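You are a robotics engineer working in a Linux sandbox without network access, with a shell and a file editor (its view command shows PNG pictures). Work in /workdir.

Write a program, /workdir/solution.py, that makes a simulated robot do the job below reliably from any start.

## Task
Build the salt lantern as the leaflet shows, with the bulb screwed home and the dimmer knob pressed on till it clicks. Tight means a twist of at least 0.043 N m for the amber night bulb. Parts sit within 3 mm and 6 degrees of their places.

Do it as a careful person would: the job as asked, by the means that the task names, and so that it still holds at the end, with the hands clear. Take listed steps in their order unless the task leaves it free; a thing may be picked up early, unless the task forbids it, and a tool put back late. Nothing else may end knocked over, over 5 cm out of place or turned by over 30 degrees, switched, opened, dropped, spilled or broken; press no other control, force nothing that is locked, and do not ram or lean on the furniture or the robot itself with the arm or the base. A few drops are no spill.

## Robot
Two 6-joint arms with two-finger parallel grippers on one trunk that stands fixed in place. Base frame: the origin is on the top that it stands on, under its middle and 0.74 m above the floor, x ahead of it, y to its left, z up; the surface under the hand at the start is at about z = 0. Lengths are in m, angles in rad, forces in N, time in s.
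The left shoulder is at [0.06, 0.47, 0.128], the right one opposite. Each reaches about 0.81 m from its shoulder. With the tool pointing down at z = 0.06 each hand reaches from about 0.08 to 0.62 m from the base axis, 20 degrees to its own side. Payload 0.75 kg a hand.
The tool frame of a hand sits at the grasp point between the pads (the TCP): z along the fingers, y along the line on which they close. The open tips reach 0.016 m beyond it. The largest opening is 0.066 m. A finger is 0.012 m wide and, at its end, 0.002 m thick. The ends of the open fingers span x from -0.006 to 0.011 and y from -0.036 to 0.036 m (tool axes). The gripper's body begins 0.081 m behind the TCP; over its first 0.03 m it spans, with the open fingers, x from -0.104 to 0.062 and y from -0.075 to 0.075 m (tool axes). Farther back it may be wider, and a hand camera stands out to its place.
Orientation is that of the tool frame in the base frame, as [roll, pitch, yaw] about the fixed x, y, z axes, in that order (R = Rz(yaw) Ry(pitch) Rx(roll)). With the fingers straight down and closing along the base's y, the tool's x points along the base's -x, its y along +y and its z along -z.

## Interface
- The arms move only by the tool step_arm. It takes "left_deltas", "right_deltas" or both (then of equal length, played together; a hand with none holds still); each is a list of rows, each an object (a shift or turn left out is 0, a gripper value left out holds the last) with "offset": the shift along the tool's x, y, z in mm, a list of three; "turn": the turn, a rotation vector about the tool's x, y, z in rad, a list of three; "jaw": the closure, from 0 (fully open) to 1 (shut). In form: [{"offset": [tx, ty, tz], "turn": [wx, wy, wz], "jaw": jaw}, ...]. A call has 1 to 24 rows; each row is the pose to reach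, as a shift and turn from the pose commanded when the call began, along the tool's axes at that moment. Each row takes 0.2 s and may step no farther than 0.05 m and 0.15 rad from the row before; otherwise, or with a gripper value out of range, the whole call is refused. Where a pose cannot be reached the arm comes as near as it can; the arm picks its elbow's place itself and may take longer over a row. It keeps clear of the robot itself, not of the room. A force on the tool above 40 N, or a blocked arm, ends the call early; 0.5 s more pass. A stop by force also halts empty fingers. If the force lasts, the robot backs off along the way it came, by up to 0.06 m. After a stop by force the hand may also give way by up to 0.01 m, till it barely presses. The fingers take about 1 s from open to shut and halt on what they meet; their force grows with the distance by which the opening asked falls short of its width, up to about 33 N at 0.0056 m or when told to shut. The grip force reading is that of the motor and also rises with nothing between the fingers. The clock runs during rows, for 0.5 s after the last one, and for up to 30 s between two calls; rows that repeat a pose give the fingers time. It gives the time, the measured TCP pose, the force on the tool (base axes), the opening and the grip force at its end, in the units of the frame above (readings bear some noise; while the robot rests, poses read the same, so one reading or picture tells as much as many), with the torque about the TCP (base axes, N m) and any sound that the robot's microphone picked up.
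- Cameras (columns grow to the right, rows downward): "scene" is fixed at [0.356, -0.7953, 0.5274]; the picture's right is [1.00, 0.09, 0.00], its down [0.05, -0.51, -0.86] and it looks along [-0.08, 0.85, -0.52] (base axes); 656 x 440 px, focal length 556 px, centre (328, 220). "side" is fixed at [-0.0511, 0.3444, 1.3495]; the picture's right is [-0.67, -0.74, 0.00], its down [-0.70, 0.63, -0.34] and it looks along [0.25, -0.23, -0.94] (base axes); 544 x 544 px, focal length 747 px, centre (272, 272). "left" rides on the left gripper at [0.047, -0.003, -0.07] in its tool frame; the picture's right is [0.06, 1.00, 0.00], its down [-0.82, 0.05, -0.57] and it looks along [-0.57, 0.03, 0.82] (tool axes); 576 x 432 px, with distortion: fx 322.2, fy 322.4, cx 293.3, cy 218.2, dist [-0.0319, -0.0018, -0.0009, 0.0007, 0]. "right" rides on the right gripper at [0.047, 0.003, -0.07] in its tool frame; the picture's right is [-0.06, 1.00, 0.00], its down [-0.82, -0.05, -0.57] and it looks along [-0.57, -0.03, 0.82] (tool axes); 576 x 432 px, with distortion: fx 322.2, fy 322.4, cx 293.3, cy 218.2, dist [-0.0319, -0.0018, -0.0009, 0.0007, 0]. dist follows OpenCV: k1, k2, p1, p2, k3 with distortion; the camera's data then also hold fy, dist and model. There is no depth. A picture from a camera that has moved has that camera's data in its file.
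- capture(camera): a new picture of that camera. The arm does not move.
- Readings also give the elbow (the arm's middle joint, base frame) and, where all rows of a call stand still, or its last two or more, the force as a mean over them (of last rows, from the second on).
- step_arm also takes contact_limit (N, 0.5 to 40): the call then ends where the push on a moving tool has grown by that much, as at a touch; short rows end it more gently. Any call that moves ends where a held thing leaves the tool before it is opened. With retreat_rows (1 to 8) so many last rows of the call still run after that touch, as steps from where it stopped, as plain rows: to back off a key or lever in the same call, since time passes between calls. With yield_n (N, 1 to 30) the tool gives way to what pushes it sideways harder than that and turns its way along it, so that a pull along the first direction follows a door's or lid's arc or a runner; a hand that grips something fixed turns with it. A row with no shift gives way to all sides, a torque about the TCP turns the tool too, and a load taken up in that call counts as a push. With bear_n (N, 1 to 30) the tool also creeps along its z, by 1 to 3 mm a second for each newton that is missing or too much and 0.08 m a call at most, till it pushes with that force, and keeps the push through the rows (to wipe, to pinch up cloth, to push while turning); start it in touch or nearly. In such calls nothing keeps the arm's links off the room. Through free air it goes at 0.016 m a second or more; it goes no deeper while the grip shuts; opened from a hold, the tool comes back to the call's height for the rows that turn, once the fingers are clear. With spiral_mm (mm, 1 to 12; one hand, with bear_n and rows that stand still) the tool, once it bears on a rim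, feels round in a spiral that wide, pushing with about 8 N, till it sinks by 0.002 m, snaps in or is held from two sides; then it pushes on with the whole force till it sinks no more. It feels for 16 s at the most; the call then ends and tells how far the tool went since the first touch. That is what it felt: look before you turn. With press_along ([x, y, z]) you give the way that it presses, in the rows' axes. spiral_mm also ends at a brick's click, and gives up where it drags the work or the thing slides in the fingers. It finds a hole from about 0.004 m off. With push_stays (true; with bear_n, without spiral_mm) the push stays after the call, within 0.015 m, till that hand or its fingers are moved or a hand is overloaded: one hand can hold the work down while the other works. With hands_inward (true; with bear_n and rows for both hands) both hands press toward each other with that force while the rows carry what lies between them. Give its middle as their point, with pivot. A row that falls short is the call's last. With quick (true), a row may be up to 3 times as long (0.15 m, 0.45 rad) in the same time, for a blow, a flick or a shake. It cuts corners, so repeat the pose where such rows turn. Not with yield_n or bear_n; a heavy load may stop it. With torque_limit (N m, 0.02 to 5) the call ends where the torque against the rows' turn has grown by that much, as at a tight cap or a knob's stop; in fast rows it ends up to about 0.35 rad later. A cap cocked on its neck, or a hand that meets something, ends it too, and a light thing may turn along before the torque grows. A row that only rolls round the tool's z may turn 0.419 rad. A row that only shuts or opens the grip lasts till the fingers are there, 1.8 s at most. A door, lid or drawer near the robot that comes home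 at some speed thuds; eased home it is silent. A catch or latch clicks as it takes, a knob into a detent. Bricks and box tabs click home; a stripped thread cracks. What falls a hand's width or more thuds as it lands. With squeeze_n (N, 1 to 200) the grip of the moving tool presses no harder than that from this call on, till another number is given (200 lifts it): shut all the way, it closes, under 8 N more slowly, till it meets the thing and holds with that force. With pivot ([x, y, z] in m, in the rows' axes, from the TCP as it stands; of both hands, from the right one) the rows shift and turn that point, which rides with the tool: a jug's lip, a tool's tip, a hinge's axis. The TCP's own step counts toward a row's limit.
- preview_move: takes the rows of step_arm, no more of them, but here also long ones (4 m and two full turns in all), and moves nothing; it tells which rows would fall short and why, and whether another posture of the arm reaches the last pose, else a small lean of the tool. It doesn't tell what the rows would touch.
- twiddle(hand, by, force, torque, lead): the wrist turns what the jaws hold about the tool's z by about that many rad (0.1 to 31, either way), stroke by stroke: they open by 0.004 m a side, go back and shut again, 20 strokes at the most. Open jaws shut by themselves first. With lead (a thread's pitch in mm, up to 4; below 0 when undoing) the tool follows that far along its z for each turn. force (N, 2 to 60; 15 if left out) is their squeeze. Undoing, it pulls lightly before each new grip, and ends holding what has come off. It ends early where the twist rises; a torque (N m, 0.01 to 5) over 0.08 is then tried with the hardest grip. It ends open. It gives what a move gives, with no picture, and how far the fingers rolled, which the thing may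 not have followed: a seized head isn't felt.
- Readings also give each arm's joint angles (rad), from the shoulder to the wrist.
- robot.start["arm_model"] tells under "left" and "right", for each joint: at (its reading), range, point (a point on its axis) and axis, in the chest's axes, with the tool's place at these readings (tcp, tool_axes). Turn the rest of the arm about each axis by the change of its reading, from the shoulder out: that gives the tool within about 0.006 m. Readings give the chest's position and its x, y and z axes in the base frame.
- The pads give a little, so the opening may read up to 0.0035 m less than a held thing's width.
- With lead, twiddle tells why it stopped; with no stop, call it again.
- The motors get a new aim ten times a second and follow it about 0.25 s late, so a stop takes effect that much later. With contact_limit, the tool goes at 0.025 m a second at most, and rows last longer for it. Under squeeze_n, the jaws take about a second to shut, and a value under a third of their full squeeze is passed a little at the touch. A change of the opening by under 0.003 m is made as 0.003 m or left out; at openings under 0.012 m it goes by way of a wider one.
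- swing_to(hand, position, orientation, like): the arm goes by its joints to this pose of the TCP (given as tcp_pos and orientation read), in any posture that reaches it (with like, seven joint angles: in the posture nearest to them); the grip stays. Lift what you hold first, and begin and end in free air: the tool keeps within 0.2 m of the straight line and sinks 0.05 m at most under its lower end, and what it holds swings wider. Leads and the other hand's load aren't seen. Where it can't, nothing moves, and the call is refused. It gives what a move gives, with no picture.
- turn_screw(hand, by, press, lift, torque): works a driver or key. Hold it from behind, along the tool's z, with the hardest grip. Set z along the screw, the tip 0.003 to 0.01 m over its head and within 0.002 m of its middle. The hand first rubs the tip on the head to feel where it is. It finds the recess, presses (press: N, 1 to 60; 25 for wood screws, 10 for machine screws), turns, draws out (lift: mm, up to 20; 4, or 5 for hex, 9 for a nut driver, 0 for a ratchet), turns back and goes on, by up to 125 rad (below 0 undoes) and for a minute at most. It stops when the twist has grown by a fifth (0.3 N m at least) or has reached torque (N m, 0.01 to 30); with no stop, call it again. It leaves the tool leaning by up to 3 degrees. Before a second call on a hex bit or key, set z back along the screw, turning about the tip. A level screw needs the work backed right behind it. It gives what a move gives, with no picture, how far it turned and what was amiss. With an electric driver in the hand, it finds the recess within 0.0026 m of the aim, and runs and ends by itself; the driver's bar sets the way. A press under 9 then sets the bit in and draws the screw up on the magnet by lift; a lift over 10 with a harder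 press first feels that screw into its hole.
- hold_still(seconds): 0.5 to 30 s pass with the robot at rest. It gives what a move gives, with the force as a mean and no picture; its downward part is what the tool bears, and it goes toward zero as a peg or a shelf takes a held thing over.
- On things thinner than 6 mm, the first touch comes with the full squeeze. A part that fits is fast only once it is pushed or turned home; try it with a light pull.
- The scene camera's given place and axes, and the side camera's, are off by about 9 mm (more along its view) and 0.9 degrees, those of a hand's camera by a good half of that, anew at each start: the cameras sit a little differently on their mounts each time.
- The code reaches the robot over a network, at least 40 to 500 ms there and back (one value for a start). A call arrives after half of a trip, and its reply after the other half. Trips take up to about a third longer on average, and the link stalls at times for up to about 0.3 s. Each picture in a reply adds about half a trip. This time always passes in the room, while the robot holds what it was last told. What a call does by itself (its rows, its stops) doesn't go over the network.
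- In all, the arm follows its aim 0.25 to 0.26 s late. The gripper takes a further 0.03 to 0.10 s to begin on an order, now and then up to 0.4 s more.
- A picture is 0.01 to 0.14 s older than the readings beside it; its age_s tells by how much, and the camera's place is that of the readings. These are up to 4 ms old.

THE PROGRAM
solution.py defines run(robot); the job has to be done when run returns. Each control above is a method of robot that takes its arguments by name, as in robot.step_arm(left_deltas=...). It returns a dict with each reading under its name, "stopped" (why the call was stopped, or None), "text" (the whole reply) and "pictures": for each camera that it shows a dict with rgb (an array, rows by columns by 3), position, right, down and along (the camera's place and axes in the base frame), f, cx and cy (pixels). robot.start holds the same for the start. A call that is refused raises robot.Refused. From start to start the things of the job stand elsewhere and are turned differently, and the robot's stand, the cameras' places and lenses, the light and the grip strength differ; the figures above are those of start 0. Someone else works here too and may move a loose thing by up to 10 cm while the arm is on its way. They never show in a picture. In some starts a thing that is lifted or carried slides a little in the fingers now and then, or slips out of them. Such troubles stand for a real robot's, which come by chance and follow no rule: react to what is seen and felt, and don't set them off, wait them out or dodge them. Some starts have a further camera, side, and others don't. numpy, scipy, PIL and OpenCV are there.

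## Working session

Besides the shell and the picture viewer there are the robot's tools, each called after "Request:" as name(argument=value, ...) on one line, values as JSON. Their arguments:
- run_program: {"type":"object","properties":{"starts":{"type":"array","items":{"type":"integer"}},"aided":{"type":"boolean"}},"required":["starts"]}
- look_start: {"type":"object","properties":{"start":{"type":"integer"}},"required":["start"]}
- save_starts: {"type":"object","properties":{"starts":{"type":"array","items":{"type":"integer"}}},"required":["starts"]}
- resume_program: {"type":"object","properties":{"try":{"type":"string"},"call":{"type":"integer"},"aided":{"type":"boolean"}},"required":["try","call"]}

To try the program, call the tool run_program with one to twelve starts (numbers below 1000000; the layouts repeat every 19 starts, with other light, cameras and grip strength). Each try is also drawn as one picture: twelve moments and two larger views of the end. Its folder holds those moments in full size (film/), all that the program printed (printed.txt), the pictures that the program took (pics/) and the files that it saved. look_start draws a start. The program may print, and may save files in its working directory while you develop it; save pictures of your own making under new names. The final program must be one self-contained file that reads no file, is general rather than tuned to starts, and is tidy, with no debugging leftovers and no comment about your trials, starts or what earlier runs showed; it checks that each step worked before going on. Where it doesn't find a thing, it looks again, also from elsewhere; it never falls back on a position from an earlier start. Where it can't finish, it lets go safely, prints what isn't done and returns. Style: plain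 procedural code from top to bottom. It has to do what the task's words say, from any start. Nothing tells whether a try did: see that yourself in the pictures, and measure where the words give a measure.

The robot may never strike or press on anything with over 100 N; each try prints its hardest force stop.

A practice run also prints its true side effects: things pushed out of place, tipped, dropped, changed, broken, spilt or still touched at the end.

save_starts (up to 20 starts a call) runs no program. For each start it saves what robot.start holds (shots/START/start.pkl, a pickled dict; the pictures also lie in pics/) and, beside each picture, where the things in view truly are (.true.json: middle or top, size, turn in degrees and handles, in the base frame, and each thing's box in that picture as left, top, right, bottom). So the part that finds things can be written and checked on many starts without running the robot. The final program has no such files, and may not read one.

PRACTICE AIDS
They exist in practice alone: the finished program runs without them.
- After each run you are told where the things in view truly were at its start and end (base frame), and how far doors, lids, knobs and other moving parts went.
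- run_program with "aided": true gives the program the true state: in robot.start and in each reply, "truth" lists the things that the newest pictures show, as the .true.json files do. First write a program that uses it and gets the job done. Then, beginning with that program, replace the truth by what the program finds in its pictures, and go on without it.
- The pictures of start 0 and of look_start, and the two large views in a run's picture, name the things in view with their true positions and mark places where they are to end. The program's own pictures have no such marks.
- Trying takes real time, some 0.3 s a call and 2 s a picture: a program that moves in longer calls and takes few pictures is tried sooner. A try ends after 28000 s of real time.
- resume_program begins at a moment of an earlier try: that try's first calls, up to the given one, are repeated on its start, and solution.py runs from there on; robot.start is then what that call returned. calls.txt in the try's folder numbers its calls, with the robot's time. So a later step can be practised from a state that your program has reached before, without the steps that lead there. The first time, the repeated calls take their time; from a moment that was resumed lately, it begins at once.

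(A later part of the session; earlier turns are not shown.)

```bash
cd /workdir && wc -l src/*.py && ls runs | tail -30 && cat src/f_see.py
```

```text
    92 src/a_math.py
   376 src/b_edges.py
   116 src/c_parts.py
   162 src/d_arm.py
   285 src/e_move.py
   373 src/f_see.py
   212 src/g_find.py
   147 src/g_hunt.py
   278 src/h_grip.py
   328 src/i_handle.py
   191 src/i_raise.py
   271 src/j_steps.py
  2831 total
030_start20
031_start20
032_start20
033_start100
033_start101
033_start102
033_start103
033_start104
033_start105
033_start106
033_start107
033_start108
033_start109
033_start110
033_start111
034_start111
035_start111
036_start109
037_start112
037_start113
037_start114
037_start115
037_start116
037_start117
037_start118
037_start119
037_start120
037_start121
037_start122
037_start128
# ---------------------------------------------------------------- the hands' cameras

def finger_shape(side):
    """The edges of a finger that its own camera sees; y counts from the pad's face."""
    tip, near, far, inner, outer = MM * np.array([(7.42, 2.21, 16), (7.42, 0, 16), (-2.32, 0, 16), (-26.12, 6.61, -50),
                                                  (14.79, 17.69, -20)]) * (1, side, 1)
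    face = unit((1, 0, -1))
    return shape([edge(tip, outer, face, face, 0.1 * MM), edge(near, far, face, face, 0.1 * MM)[6:36:3],
                  edge(far, inner, face, face, 0.1 * MM)])


def fit_mount(shots, given):
    """Finds the camera's place on the hand from the outlines of the fingers in (view, gap) shots."""
    scene = {'mount': frame(given, doubt_of(3, 5.5, 0.4, 0.4))}
    for k, (_, gap) in enumerate(shots):
        scene[f'eye {k}'] = frame(np.eye(4), parent='mount')
        for side in (-1, 1):
            scene[f'finger {k} {side}'] = {**frame(shift(y=side * gap / 2), form=finger_shape(side)), 'only in': f'eye {k}'}
    views = {f'eye {k}': {**view, 'blind': np.zeros_like(view['blind'])} for k, (view, _) in enumerate(shots)}
    best = (0, given)
    offsets = np.column_stack(grid_of((0, -4, 4), (0, -4, 4), (0, -7, 7))) * MM
    for offset in offsets[np.argsort(np.linalg.norm(offsets, axis=1))]:
        scene['mount']['at'] = given @ pose(offset)
        fit(scene, views, (14, 6, 3))
        support = np.mean([f['support'] for f in scene.values() if f['form'] is not None])
        best = max(best, (support, scene['mount']['at']), key=lambda pair: pair[0])
        if support > 0.85:
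            break
    return best


def mask_fingers(view, mount, gap):
    outline = MM * np.array([(-30.4, 7.8, -62), (-2.3, 0, 16), (7.4, 0, 16), (7.4, 2.2, 16), (14.8, 17.7, -20),
                             (17, 19, -21), (17, 75, -21)]) + (0, gap / 2, 0)
    mask = np.zeros_like(view['blind'])
    for side in (-1, 1):
        pixels = project(view, apply(inv(mount), outline * (1, side, 1)))
        beyond = view['centre'][0] + 900 * side
        pixels = np.vstack([pixels, (beyond, pixels[-1, 1]), (beyond, 900), (pixels[0, 0], 900)])
        cv2.fillPoly(mask, [np.rint(pixels).astype(np.int32)], 1)
    view['blind'] = cv2.dilate(mask, np.ones((9, 9), np.uint8))
    return view


def take_view(job, hand):
    arm, reply = job[hand], listen(job, job['robot'].capture(camera=hand))
    arm['view'] = mask_fingers(make_view(reply['pictures'][hand]), arm['mount'], arm['gap'])
    return arm['view']


# ---------------------------------------------------------------- looking

def copy_of(scene):
    return {name: dict(f) for name, f in scene.items()}


def evidence(f):
    """How much speaks for a fitted frame: its edge points that found a step, less some of those that did not."""
    return f['count'] * (f['support'] - 0.35)


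def locate_hand(job, hand, view):
    """Finds the hand's camera among the known things and corrects the fix by it."""
    age_fix(job, hand)
    place_arms(job)
    eye, doubt = hand + ' eye', tool_doubt(job, hand)
    base = copy_of(job['scene'])
    for name, f in base.items():
        if chain(base, name)[-1] in HANDS or not f.get('landmark'):
            f.update(use=0, doubt=np.zeros(6))
    base[hand]['doubt'] = np.maximum(2 * doubt, doubt_of(3, 3, 1, 1))
    span = int(2.5 * view['focal'][0] * (doubt[3:5].max() + doubt[:2].max() / 0.25))
    best = None
    for wide in (False, True):
        guesses = [np.eye(4)]
        if wide or span > 8:
            guesses = camera_guesses(base, eye, view, int(np.clip(span, 18, 48)), np.clip(3 * doubt[5], 1.5 * DEG, 7 * DEG),
                                     0.007 * wide)
        for guess in guesses:
            scene = copy_of(base)
            scene[hand]['at'] = world_of(base, eye) @ guess @ inv(base[eye]['at'])
            fit(scene, {eye: view}, (12, 6, 3) if wide or span > 8 else (7, 3))
            if best is None or evidence(scene[eye]) > evidence(best[eye]):
                best = scene
            if best[eye]['support'] > 0.8:
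                break
        if best[eye]['support'] > 0.72 or best[eye]['count'] < 40:
            break
    if best[eye]['support'] < 0.58 or best[eye]['count'] < 40:
        return False
    sighting = inv(best['board']['at']) @ best[hand]['at'], best[hand]['spread']
    if correct_fix(job, hand, *sighting):
        return True
    if best[eye]['support'] < 0.75 or best[eye]['count'] < 200:
        return False
    job['spread'][FIX_OF[hand], FIX_OF[hand]] += np.diag(0.3 * ARM_DOUBT) ** 2
    return correct_fix(job, hand, *sighting)


def is_held(f):
    return f['parent'] in HANDS and f['form'] is not None


def slip_doubt(kind):
    """How far a held part may shift along and about the tool's axes. The dome can roll every way between the pads."""
    sizes = {'tile': (1.5, 0.1, 1.5, 0.2, 2, 0.2), 'dome': (1.5, 0.4, 1.5, 4, 5, 4)}.get(kind, (1.5, 0.4, 1.5, 0.8, 2, 0.8))
    return np.array(sizes) * (MM, MM, MM, DEG, DEG, DEG)


def slid(kind, gripped, at):
    """The nearest to this pose in the hand that a held part can reach by sliding and swinging along the pads."""
    is_free = slip_doubt(kind) > (MM, MM, MM, DEG, DEG, DEG)
    return pose(PAD) @ nudge(is_free * six_of(pose(-PAD) @ at @ inv(gripped) @ pose(PAD))) @ pose(-PAD) @ gripped


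def unsunk(kind, at):
    """This pose of a part, raised if it would else reach into the table."""
    solids, slope = SHAPES[kind]['solids'], np.abs(at[2, :3])
    down = np.where(solids[:, 6] > 0, solids[:, 3] * np.hypot(*slope[:2]) + solids[:, 5] * slope[2], solids[:, 3:6] @ slope)
    return shift(z=max(0, (down - apply(at, solids[:, :3])[:, 2]).max())) @ at


def refit(job, views, reaches=(6, 3)):
    """Fits all things to these pictures. A thing that is in sight but not where it was is marked 'missing'.
    A held thing may have slid along the pads; its 'carried' pose also takes up the error of the hand's own."""
    place_arms(job)
    scene = copy_of(job['scene'])
    for hand in HANDS:
        scene[hand]['doubt'] = tool_doubt(job, hand)
    for name, f in job['scene'].items():
        if is_held(f):
            pads, on_pads = f['parent'] + ' pads', pose(-PAD) @ f['gripped']
            guess = slid(kind_of(name), f['gripped'], f['at']) @ inv(on_pads)
            scene[pads] = {**frame(guess, slip_doubt(kind_of(name)), parent=f['parent']), 'at': f['at'] @ inv(on_pads)}
            scene[name].update(parent=pads, at=on_pads, doubt=np.zeros(6))
    fit(scene, views, reaches)
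    for name, f in job['scene'].items():
        if f['use'] and f['form'] is not None:
            new = scene[name]
            f.update(count=new['count'], support=new['support'], spread=new['spread'])
            if new['count'] < 12:
                continue
            f['missing'] = new['support'] < 0.45
            if (f['doubt'].any() or is_held(f)) and not f['missing']:
                at = inv(world_of(scene, f['parent'])) @ world_of(scene, name)
                at = unsunk(kind_of(name), at) if name in PARTS and f['parent'] == 'board' else at
                f.update(at=at, guess=at, carried=inv(world_of(job['scene'], f['parent'])) @ world_of(scene, name),
                         doubt=np.minimum(f['doubt'], np.maximum(2 * np.sqrt(np.diag(new['spread'])), f['least'])))


def try_poses(job, views, name, poses, doubt, reaches=(10, 5, 3)):
    """Fits one thing from each of these poses (in the world's axes). Gives the fitted frames, best first."""
    base = copy_of(job['scene'])
    for other, f in base.items():
        f.update(use=f['use'] * (name in chain(base, other)), doubt=np.zeros(6))
    parent = base[name]['parent'] if name in base else 'board'
    tries = []
    for at in poses:
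        scene = {**copy_of(base), name: frame(inv(world_of(base, parent)) @ at, doubt, SHAPES[kind_of(name)], parent)}
        fit(scene, views, reaches)
        tries.append(scene[name])
    return sorted(tries, key=evidence, reverse=True)


def likely_poses(job, views, name, poses, count, slack=5):
    """Of many poses near the first, those at which a thing's edges lie best on the edges of the pictures."""
    scene = {n: {**f, 'use': 0} for n, f in job['scene'].items()}
    scene[name] = frame(poses[0], form=SHAPES[kind_of(name)])
    scores = np.zeros(len(poses))
    for eye, view in views.items():
        back = inv(world_of(scene, eye))
        points, tangents = outline_of(scene[name]['form'], apply(inv(back @ poses[0]), np.zeros(3)))
        clear = ~hidden_by(scene[name]['form']['solids'], points, apply(inv(back @ poses[0]), np.zeros(3)), -0.3 * MM)
        points, tangents = (rows[clear][::clear.sum() // 120 + 1] for rows in (points, tangents))
        pixels = project(view, apply(back @ poses, points))
        way = project(view, apply(back @ poses, points + 0.1 * MM * tangents)) - pixels
        scores += edge_score(view, pixels, way[..., ::-1] * (1, -1), slack)
    solid = SHAPES[kind_of(name)]['solids'][0]
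    marks = apply(poses, [solid[:3] + solid[3:6], solid[:3] - solid[3:6]])
    return poses[best_few(scores, marks.reshape(-1, 6), 0.003, count)]


def follow_slip(job, views, name):
    """Finds a held thing anew if it has slid or swung between the pads."""
    f, kind = job['scene'][name], kind_of(name)
    place_arms(job)
    at, doubt, reaches = f['at'], doubt_of(2, 2, 1.5, 1.5), (6, 3)
    best = try_poses(job, views, name, [world_of(job['scene'], name)], doubt, reaches)[0]
    if kind == 'dome':
        doubt, reaches = doubt_of(2, 2, 5, 0), (10, 6, 3)
    for enough, swings in ((0.8, (-24, 25, 1.2)), (0.55, (-100, 101, 2))):
        if best['support'] > enough or best['count'] < 12:
            break
        x, z, swing = grid_of(*[np.r_[0, np.arange(*span)] for span in ((-9, 10, 1.5), (-8, 22, 1.5), swings)])
        slips = pose(np.c_[x, 0 * x, z] * MM + PAD, spun(swing * DEG, 1)) @ pose(-PAD)
        poses = job['scene'][f['parent']]['at'] @ slips @ at
        found = try_poses(job, views, name, [poses[0], *likely_poses(job, views, name, poses, 6)], doubt, reaches)[0]
        if evidence(found) > evidence(best) + 5 and found['support'] > 0.55:
            best, f['at'] = found, slid(kind, f['gripped'], found['at'])


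def check_ends(job, views):
    """The bulb's glass looks much the same from both ends. If its cap tells otherwise, its pose is turned round."""
    f, at = job['scene']['bulb'], world_of(job['scene'], 'bulb')
    same, other = (try_poses(job, views, 'bulb', [each @ shift(z=z * MM) for z in (0, -3, 3)], doubt_of(2, 3, 2, 0),
                             (10, 6, 3))[0] for each in (at, at @ END_FOR_END))
    if other['support'] > max(0.75, same['support'] + 0.08) and evidence(other) > evidence(same) + 6:
        f.update({key: other['at'] for key in ('at', 'guess', 'gripped', 'carried')}, missing=False)
        raise Setback('the bulb is the other way round')


def look(job, *hands):
    views = {hand + ' eye': take_view(job, hand) for hand in hands}
    for hand in hands:
        job[hand]['located'] = locate_hand(job, hand, views[hand + ' eye'])
    trusted = {hand + ' eye': views[hand + ' eye'] for hand in hands if job[hand]['located'] or hand == hands[0]}
    if held_part(job):
        follow_slip(job, trusted, held_part(job))
    refit(job, trusted)
    return views


def put(job, name, at, doubt, parent='board', least=None, landmark=False):
    """Enters a thing in the scene. Its doubt never sinks under the least, since it may shift between pictures."""
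    job['scene'][name] = {**frame(at, doubt, SHAPES[kind_of(name)], parent), 'landmark': landmark, 'missing': False,
                          'least': np.zeros(6) + (doubt if least is None else least), 'count': 0, 'support': 0.0,
                          'carried': at, 'gripped': at}


def share_seen(job, hand, camera, spots):
    """The share of the spots that this hand's camera would see from that pose."""
    view, scene = job[hand]['view'], job['scene']
    seen = apply(inv(camera), spots)
    keep = in_sight(view, project(view, seen), 15) & (seen[:, 2] > 0.03)
    for name, f in scene.items():
        if f['form'] is not None and not f.get('missing') and kind_of(chain(scene, name)[-1]) != hand:
            back = inv(world_of(scene, name))
            keep[keep] = ~hidden_by(f['form']['solids'], apply(back, spots[keep]), apply(back, camera[:3, 3]), -MM)
    return keep.mean()


def arm_solids(job, hand, q):
    """The solids that an arm would fill at these readings."""
    moved = {**job, 'scene': copy_of(job['scene']), hand: {**job[hand], 'q': q}}
    place_arms(moved)
    return obstacles(moved, None, [name for name in moved['scene'] if kind_of(name) != hand], 0.0)


def go_to_look(job, hand, spots, distances, heights, bearings=None, avoid=(), other_way=()):
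    """Takes the hand to where its camera sees most of the spots. Distances, heights (angles above the level) and
    bearings (of the line of sight) are listed best first; avoid lists camera places that were tried before, and
    other_way the readings that the other arm is about to go through."""
    spots = np.atleast_2d(spots)
    arm = job[hand]
    around = np.arange(-9, 9) * 20 * DEG
    far, high, bearing, roll = grid_of(distances, heights, around if bearings is None else bearings, around)
    cost = 0.25 * (np.argmax(far[:, None] == np.array(distances), 1) + np.argmax(high[:, None] == np.array(heights), 1))
    axes = spun(bearing, 2) @ spun(np.pi / 2 + high, 1) @ spun(roll, 2)
    cameras = pose(spots.mean(0) - far[:, None] * axes[:, :, 2], axes @ spun(-0.27, 0))
    q = joints_to(job, hand, cameras @ inv(arm['mount']))
    cost = cost + strain_of(q) + 0.12 * np.abs(q - arm['q']).sum(1)
    for place in avoid:
        cost += 3 * (np.linalg.norm(cameras[:, :3, 3] - place, axis=1) < 0.5 * far)
    solids = np.vstack([obstacles(job, hand), *[arm_solids(job, OTHER[hand], stop) for stop in other_way]])
    balls, good = np.vstack([hand_balls(arm['gap']), load_balls(job, hand)]), []
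    for i in np.argsort(cost)[:1500]:
        if not np.isfinite(cost[i]) or (len(good) > 2 and cost[i] > sorted(good)[1][0]):
            break
        if clearances(job, hand, q[i], solids, balls)[0] > 0.02:
            good.append((cost[i] + 5 * (1 - share_seen(job, hand, cameras[i], spots)), i))
    return any(travel(job, hand, q[i]) for _, i in sorted(good)[:3])


# ---------------------------------------------------------------- finding the board and the plinth

def top_marks(form, highest=1.0, most=150):
    rows = form['edges']
    rows = rows[(rows[:, 8] > 0.9) & (rows[:, 2] <= highest)]
    return rows[::len(rows) // most + 1]


def stock_board(job, at):
    job['fix'][48:] = at[0, 3], at[1, 3], yaw_of(at)
    job['scene']['sides']['at'] = shift(y=at[1, 3])
    put(job, 'board', at, 0.0, None, landmark=True)
    for k, place in enumerate(POSTS_AT):
        put(job, f'post {k}', shift(*place, MAT_TOP), doubt_of(1, 0, 0.15, 1.5), least=doubt_of(0.3, 0, 0.1, 0.5),
            landmark=True)
    for k, place in enumerate(TILES_AT):
        put(job, f'tile {k}', shift(*place, MAT_TOP), doubt_of(1, 0, 0.15, 0.7), least=doubt_of(0.3, 0, 0.1, 0.3),
            landmark=True)
    put(job, 'roof', shift(*ROOF_AT), doubt_of(1.5, 0, 0, 1), least=doubt_of(0.5, 0, 0, 0.3), landmark=True)


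def find_board(job, hand, view):
    eye, tries = hand + ' eye', []
    camera = world_of(job['scene'], eye)
    for at in search(view, camera, top_marks(SHAPES['board'], most=400), 0.0, np.arange(-12, 13, 2) * DEG,
                     (0.2, 0.48, -0.22, 0.28), 6, 5):
        trial = {**job, 'scene': copy_of(job['scene']), 'fix': job['fix'].copy()}
        del trial['scene']['unknown']
        stock_board(trial, at)
        scene = trial['scene']
        scene[hand]['doubt'] = doubt_of(15, 15, 4, 4)
        uses = {name: f['use'] for name, f in scene.items()}
        for reaches, low_only in (((14, 8), True), ((12, 6, 3), False)):
            for name, f in scene.items():
                f['use'] = uses[name] * (name == 'board' or not low_only)
            fit(scene, {eye: view}, reaches)
        tries.append(scene)
        if scene[eye]['support'] > 0.75 and scene[eye]['count'] > 300:
            break
    scene = max(tries, key=lambda s: evidence(s[eye]))
    if scene[eye]['support'] < 0.6 or scene[eye]['count'] < 200:
        return False
    del job['scene']['unknown']
    stock_board(job, scene['board']['at'])
    correct_fix(job, hand, inv(scene['board']['at']) @ scene[hand]['at'], scene[hand]['spread'])
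    place_arms(job)
    return True


def find_plinth(job, hand, view):
    poses = search(view, world_of(job['scene'], hand + ' eye'), top_marks(SHAPES['plinth'], 0.01), MAT_TOP + PLINTH_HIGH,
                   np.arange(0, 360, 3) * DEG, (0.12, 0.52, -0.25, 0.32), 6)
    views, doubt = {hand + ' eye': view}, doubt_of(6, 0, 0, 4)
    at = job['scene']['board']['at'] @ try_poses(job, views, 'plinth', poses, doubt)[0]['at']
    best, second = try_poses(job, views, 'plinth', [at @ turn(z=k * np.pi / 2) for k in range(4)], doubt, (4, 3))[:2]
    if best['support'] < 0.65 or best['count'] < 110 or evidence(best) < evidence(second) + 15:
        return False
    put(job, 'plinth', best['at'], doubt_of(1.2, 0, 0, 0.6), landmark=True)
    return True


def new_job(robot):
    job = {'robot': robot, 'dice': np.random.default_rng(0), 'fix': np.zeros(51), 'last seen': {}, 'built': {},
           'watched from': {}, 'looked from': [], 'failed grips': [], 'put off': [], 'meant for': 0,
           'clicked': False, 'tight': False, 'jammed': False,
           'spread': np.diag(np.r_[ARM_DOUBT, ARM_DOUBT, 0.1, 0.1, 0.2] ** 2),
           'scene': {'room': frame(np.eye(4), form=room_shape(), use=0),
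                     'sides': frame(shift(y=-0.05), form=sides_shape(), use=0),
                     'unknown': frame(np.eye(4), use=0, form=shape(solids=[block(0.3, 0, 0.6, 1.0, 0, 0.14),
                                                                           block(0.72, 0, 0.4, 0.9, 0, 0.27)]))}}
    for hand in HANDS:
        view = make_view(robot.start['pictures'][hand])
        mount = inv(read_tool(robot.start, hand)) @ view['given']
        job[hand] = {'located': False, 'given mount': mount, 'mount': mount, 'view': view}
    take_in(job, robot.start)
    for hand in HANDS:
        job[hand]['seen at'] = job[hand]['q']
        lose_aim(job, hand)
    return job


def park(job, hand):
    side = np.sign(SHOULDER[hand][1])
    goal = joints_of(hand, pose((0.32, 0.45 * side, 0.27), spun(170 * DEG, 1)))
    return np.abs(goal - job[hand]['q']).max() < 0.1 or travel(job, hand, goal)


def on_board(job, *points):
    return apply(job['scene']['board']['at'], np.array(points, float))


def calibrate_camera(job, hand):
    arm, shots = job[hand], []
    for gap in (0.024, WIDEST):
        set_jaw(job, hand, gap)
        shots.append((take_view(job, hand), arm['gap']))
    support, arm['mount'] = fit_mount(shots, arm['given mount'])
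    mask_fingers(arm['view'], arm['mount'], arm['gap'])
    place_arms(job)
    return support > 0.75
```

```bash
cd /workdir && cat src/e_move.py
```

```text
# ---------------------------------------------------------------- moving
# Friction makes each joint rest short of its aim. An arm keeps its 'aim' (what the motors were told) and the 'lags'
# that it has met lately: reading less aim, in one row after going back and in one after going forth.

USUAL_LAGS = np.array([[3.5, 24.0, 14.0, 2.0, 3.0, 2.5], [-3.5, 4.0, -1.0, -2.0, -3.0, -2.5]]) * 1e-3
STIFFNESS = np.array([100.0, 330.0, 250.0, 40.0, 80.0, 40.0])


def read_tool(reply, hand):
    return pose(reply[hand + '_tcp_pos'], Rotation.from_euler('xyz', reply[hand + '_orientation']).as_matrix())


def listen(job, reply):
    job['clicked'] |= 'snap' in reply['text']
    return reply


def take_in(job, reply):
    job['reply'] = reply
    listen(job, reply)
    for hand in HANDS:
        job[hand]['q'] = joints_of(hand, read_tool(reply, hand))
        job[hand]['gap'] = reply[hand + '_finger_gap']
    place_arms(job)
    return reply


def lose_aim(job, hand):
    """After a call that ended by itself, the motors' aim is only roughly known."""
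    job[hand].update(aim=job[hand]['q'], lags=USUAL_LAGS.copy(), lost=True)


def renew_aim(job, hand):
    """Makes the motors' aim known again, in free air."""
    arm = job[hand]
    tool = links_of(hand, arm['q'])[2]
    lose_aim(job, hand)
    take_in(job, job['robot'].swing_to(hand=hand, position=tool[:3, 3].tolist(), like=job['reply'][hand + '_joint angles'],
                                       orientation=Rotation.from_matrix(tool[:3, :3]).as_euler('xyz').tolist()))
    arm['lost'] = False


def load_of(job, hand):
    return next((name for name, f in job['scene'].items() if f['parent'] == hand and f['form'] is not None), None)


def held_part(job):
    return load_of(job, 'left') or load_of(job, 'right')


def forget(job, name):
    job['last seen'][name] = world_of(job['scene'], name)
    del job['scene'][name]


def check_load(job, hand):
    name = load_of(job, hand)
    if name and job[hand]['gap'] < job['scene'][name]['width'] - 0.007:
        forget(job, name)
        raise Setback(f'the {kind_of(name)} slipped out of the fingers')


def send(job, hand, aims, jaw=None, **options):
    """Plays joint aims as rows. Tells whether all of them ran."""
    arm = job[hand]
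    for first in range(0, len(aims), 24):
        part = np.array(aims[first:first + 24])
        steps = inv(links_of(hand, arm['aim'])[2]) @ links_of(hand, part)[2]
        rows = [{'offset': (s[:3, 3] / MM).tolist(), 'turn': rotvec(s[:3, :3]).tolist()} for s in steps]
        if jaw is not None:
            rows[0]['jaw'] = float(jaw)
        reply = take_in(job, job['robot'].step_arm(**{hand + '_deltas': rows}, **options))
        arm['aim'] = part[-1]
        if reply['stopped']:
            lose_aim(job, hand)
        for each in HANDS:
            check_load(job, each)
        if reply['stopped']:
            return False
    return True


def in_steps(hand, start, end, stride):
    """Joint angles from start to end, so close that the tool goes at most stride a step."""
    tools = links_of(hand, np.linspace(start, end, 9))[2]
    moves = np.linalg.norm(np.diff(tools[:, :3, 3], axis=0), axis=1).max()
    turns = np.linalg.norm(rotvec(np.swapaxes(tools[:-1, :3, :3], 1, 2) @ tools[1:, :3, :3]), axis=1).max()
    return np.linspace(start, end, int(8 * max(moves / stride, turns / min(0.115, 5 * stride))) + 2)[1:]


def glide(job, hand, goals, stride=0.03, rest=1, free=True, **options):
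    """Goes through these readings, making up for the joints' friction. In free air it learns the lags at the end."""
    arm = job[hand]
    at, aims, way, lag = arm['q'], [arm['aim']], np.zeros(6), arm['q'] - arm['aim']
    for goal in goals:
        moves = np.abs(goal - at) > 0.8e-3
        way = np.where(moves, np.sign(goal - at), way)
        lag = np.where(moves, np.where(way > 0, arm['lags'][1], arm['lags'][0]), lag)
        bend = np.clip((min(at[2], goal[2]) - 0.3) / 0.6, 0.35, 1)
        steps = in_steps(hand, at, goal, min(stride, 0.03 * bend)) - lag
        aims += list(in_steps(hand, aims[-1], steps[0], 0.045)) + list(steps[1:])
        at = goal
    last = aims.pop()
    if len(aims) > 1 and np.abs(aims[1] - aims[0]).max() > 0.02:
        aims[1:1] = [aims[0] + part * (aims[1] - aims[0]) for part in (0.15, 0.5)]
    if np.abs(last - aims[-1]).max() > 0.02:
        aims += [last + part * (aims[-1] - last) for part in (0.4, 0.12)]
    done = send(job, hand, aims[1:] + [last] * (1 + rest), **options)
    if done and free:
        if np.abs(arm['q'] - arm['aim']).max() > 0.08:
            lose_aim(job, hand)
            return False
        arm['lags'] += 0.55 * (arm['q'] - arm['aim'] - arm['lags']) * np.array([way < 0, way > 0])
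    return done


def slide(job, hand, target, stride=0.01, **options):
    """Takes the tool straight to a true pose."""
    start = true_tool(job, hand)
    count = int(np.linalg.norm(target[:3, 3] - start[:3, 3]) / 0.02) + 1
    goals = joints_to(job, hand, np.array([blend(start, target, (k + 1) / count) for k in range(count)]))
    return glide(job, hand, goals, stride, **options)


def slopes_of(measure, q):
    return np.column_stack([(measure(q + 1e-5 * step) - measure(q)) / 1e-5 for step in np.eye(6)])


def steer(job, hand, target, tip, within=0.3 * MM, tries=5):
    """Swings the hand about its wrist, whose joints move finest, till the tip (a point in the tool's axes) is over
    where the target would put it, and the heading is the target's."""
    def error(q):
        tool = true_tool(job, hand, q)
        return np.r_[(apply(tool, tip) - apply(target, tip))[:2], 0.05 * rotvec(tool[:3, :3] @ target[:3, :3].T)[2]]

    for _ in range(tries):
        q = job[hand]['q']
        if np.linalg.norm(error(q)) < within:
            break
        slopes = slopes_of(error, q) * (0, 0, 0, 1, 1, 1)
        step = slopes.T @ np.linalg.solve(slopes @ slopes.T + 1e-4 * np.eye(3), error(q))
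        glide(job, hand, [q - np.clip(step, -0.03, 0.03)])


def bear_down(job, hand, force, tip, rows=5):
    """Adds this much push, straight down at the tip, to what the arm exerts. It keeps the arm from pushing aside."""
    arm = job[hand]
    give = -force * slopes_of(lambda q: apply(true_tool(job, hand, q), tip), arm['q'])[2] / STIFFNESS
    return send(job, hand, [arm['aim'] + give * min(1, (k + 1) / rows) for k in range(rows + 2)])


def set_jaw(job, hand, gap, **options):
    send(job, hand, [job[hand]['aim']] * 2, jaw=np.clip(1 - gap / WIDEST, 0, 1), **options)


# ---------------------------------------------------------------- keeping clear

def room_shape():
    return shape(solids=[block(0.3, 0, 3, 3, -1, 0), rod(0, 0, 0.05, 0, 0.05), block(-0.06, 0, 0.17, 0.09, 0, 0.6),
                         block(0.04, -0.47, 0.24, 0.21, 0, 0.025), block(0.04, 0.47, 0.24, 0.21, 0, 0.025),
                         block(1.2, 0, 1, 3, 0, 2)])


def sides_shape():
    """The wall to the left of the board and the space to be left alone on its right."""
    return shape(solids=[block(0.3, 1.13, 3, 1, 0, 2), block(0.3, -1.18, 3, 1, 0, 0.25)])


def obstacles(job, hand, without=(), arm_margin=0.012):
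    """The solids of everything but this arm, what it holds and the things named."""
    scene, rows = job['scene'], []
    for name, f in scene.items():
        if f['form'] is not None and name not in without and kind_of(chain(scene, name)[-1]) != hand:
            T = world_of(scene, name)
            wider = arm_margin if kind_of(name) in HANDS else f.get('margin', 0.0)
            rows += [np.r_[apply(T, s[:3]), T[:3, :3].ravel(), s[3:6] + wider, s[6]] for s in f['form']['solids']]
    return np.array(rows)


def depth_to(solids, points):
    """The distance from each point to the nearest solid."""
    axes = solids[:, 3:12].reshape(-1, 3, 3)
    local = np.abs((points @ axes.transpose(1, 0, 2).reshape(3, -1)).reshape(len(points), -1, 3)
                   - np.einsum('mi,mij->mj', solids[:, :3], axes))
    out = local - solids[:, 12:15]
    is_round = solids[:, 15] > 0
    out[:, is_round, 0] = np.hypot(local[:, is_round, 0], local[:, is_round, 1]) - solids[is_round, 12]
    out[:, is_round, 1] = -1
    return (np.sqrt((np.maximum(out, 0) ** 2).sum(2)) + np.minimum(out.max(2), 0)).min(1)


def part_balls(kind, at):
    solids = SHAPES[kind]['solids']
    low, high = (solids[:, :3] - solids[:, 3:6]).min(0), (solids[:, :3] + solids[:, 3:6]).max(0)
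    points = np.column_stack(grid_of(*[np.linspace(a, b, int((b - a) / 0.03) + 2) for a, b in zip(low, high)]))
    return np.c_[apply(at, points), np.full(len(points), 0.004)]


def load_balls(job, hand):
    """Balls that cover what the hand holds, in the tool's axes."""
    name = load_of(job, hand)
    return part_balls(kind_of(name), job['scene'][name]['at']) if name else np.zeros((0, 4))


def clearances(job, hand, q, solids, balls):
    """For each row of joint angles, how near the arm with these balls on its tool comes to the solids."""
    elbow, wrist, tool = true_links(job['fix'], hand, np.atleast_2d(q))
    crook = SHOULDER[hand] + spun(np.atleast_2d(q)[:, 0], 2) @ spun(np.atleast_2d(q)[:, 1], 1) @ (UPPER_ARM * UP)
    limbs = np.stack([wrist + part * (elbow - wrist) for part in np.linspace(0.15, 1, 6)] + [crook], 1)
    points = np.concatenate([apply(tool, balls[:, :3]), limbs], 1)
    radii = np.r_[balls[:, 3], np.full(7, 0.045)]
    return (depth_to(solids, points.reshape(-1, 3)).reshape(len(points), -1) - radii).min(1)


def grow_route(dice, starts, goals, is_free):
    """Grows a tree of random steps from the ways that lead out of each end, till the two meet."""
    trees = starts, goals
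    for k in range(900):
        grown, other = trees[k % 2], trees[1 - k % 2]
        aim = dice.normal(trees[dice.integers(2)][0][0], dice.choice((0.3, 0.8)))
        way = min(grown, key=lambda way: np.abs(way[-1] - aim).sum())
        step = way[-1] + (aim - way[-1]) * min(1, 0.3 / np.abs(aim - way[-1]).max())
        if np.isfinite(strain_of(step)) and is_free(way[-1], step):
            grown.append(way + [step])
            back = min(other, key=lambda way: np.abs(way[-1] - step).sum())
            if is_free(step, back[-1]):
                return (grown[-1] + back[::-1])[::1 - 2 * (k % 2)]
    return None


def straightened(route, is_free):
    """The stops of a route after its first, without those that can be left out."""
    stops, at = [], 0
    while at < len(route) - 1:
        at = next(k for k in range(len(route) - 1, at, -1) if k == at + 1 or is_free(route[at], route[k]))
        stops.append(route[at])
    return stops


def find_route(job, hand, goal):
    """Joint angles to go through that keep clear of everything, or None."""
    start = job[hand]['q']
    solids = obstacles(job, hand)
    balls = np.vstack([hand_balls(job[hand]['gap']), load_balls(job, hand)])
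    at_start, at_goal = clearances(job, hand, np.array([start, goal]), solids, balls)

    def is_free(a, b):
        steps = in_steps(hand, a, b, 0.015)
        tcp = links_of(hand, np.vstack([steps, start, goal]))[2][:, :3, 3]
        need = np.minimum(at_start + 0.25 * np.linalg.norm(tcp[:-2] - tcp[-2], axis=1),
                          at_goal + 0.25 * np.linalg.norm(tcp[:-2] - tcp[-1], axis=1))
        need = np.minimum(need - 0.002, 0.025)
        return all((clearances(job, hand, steps[k::4], solids, balls) > need[k::4]).all()
                   for k in range(min(4, len(steps))))

    def raised(q):
        tool = true_tool(job, hand, q)
        inward = unit((SHOULDER[hand] - tool[:3, 3]) * (1, 1, 0))
        ways = (UP, UP + 0.5 * inward, UP + 1.2 * inward, -tool[:3, 2])
        ups = [joints_to(job, hand, pose(rise * way) @ tool) for rise in (0.03, 0.07, 0.12, 0.18) for way in ways]
        return [q] + [up for up in ups if np.isfinite(strain_of(up)) and is_free(q, up)]

    if is_free(start, goal):
        return [goal]
    outs, ins = raised(start), raised(goal)
    pairs = sorted([(a, b) for a in outs for b in ins], key=lambda p: np.abs(p[0] - start).sum() + np.abs(p[1] - goal).sum())
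    for a, b in pairs[1:60]:
        if is_free(a, b):
            return [a, b, goal]
    route = grow_route(job['dice'], [[start, a] for a in outs], [[goal, b] for b in ins], is_free)
    return route and straightened(route, is_free)


def travel(job, hand, goal, **options):
    """Goes round everything to these readings. Tells whether it got there."""
    for _ in range(2):
        if job[hand]['lost']:
            renew_aim(job, hand)
        route = find_route(job, hand, goal)
        if route is None:
            return False
        job[hand]['lags'] = (job[hand]['lags'] + USUAL_LAGS) / 2
        if glide(job, hand, route, rest=2, **options):
            return True
    return False
```

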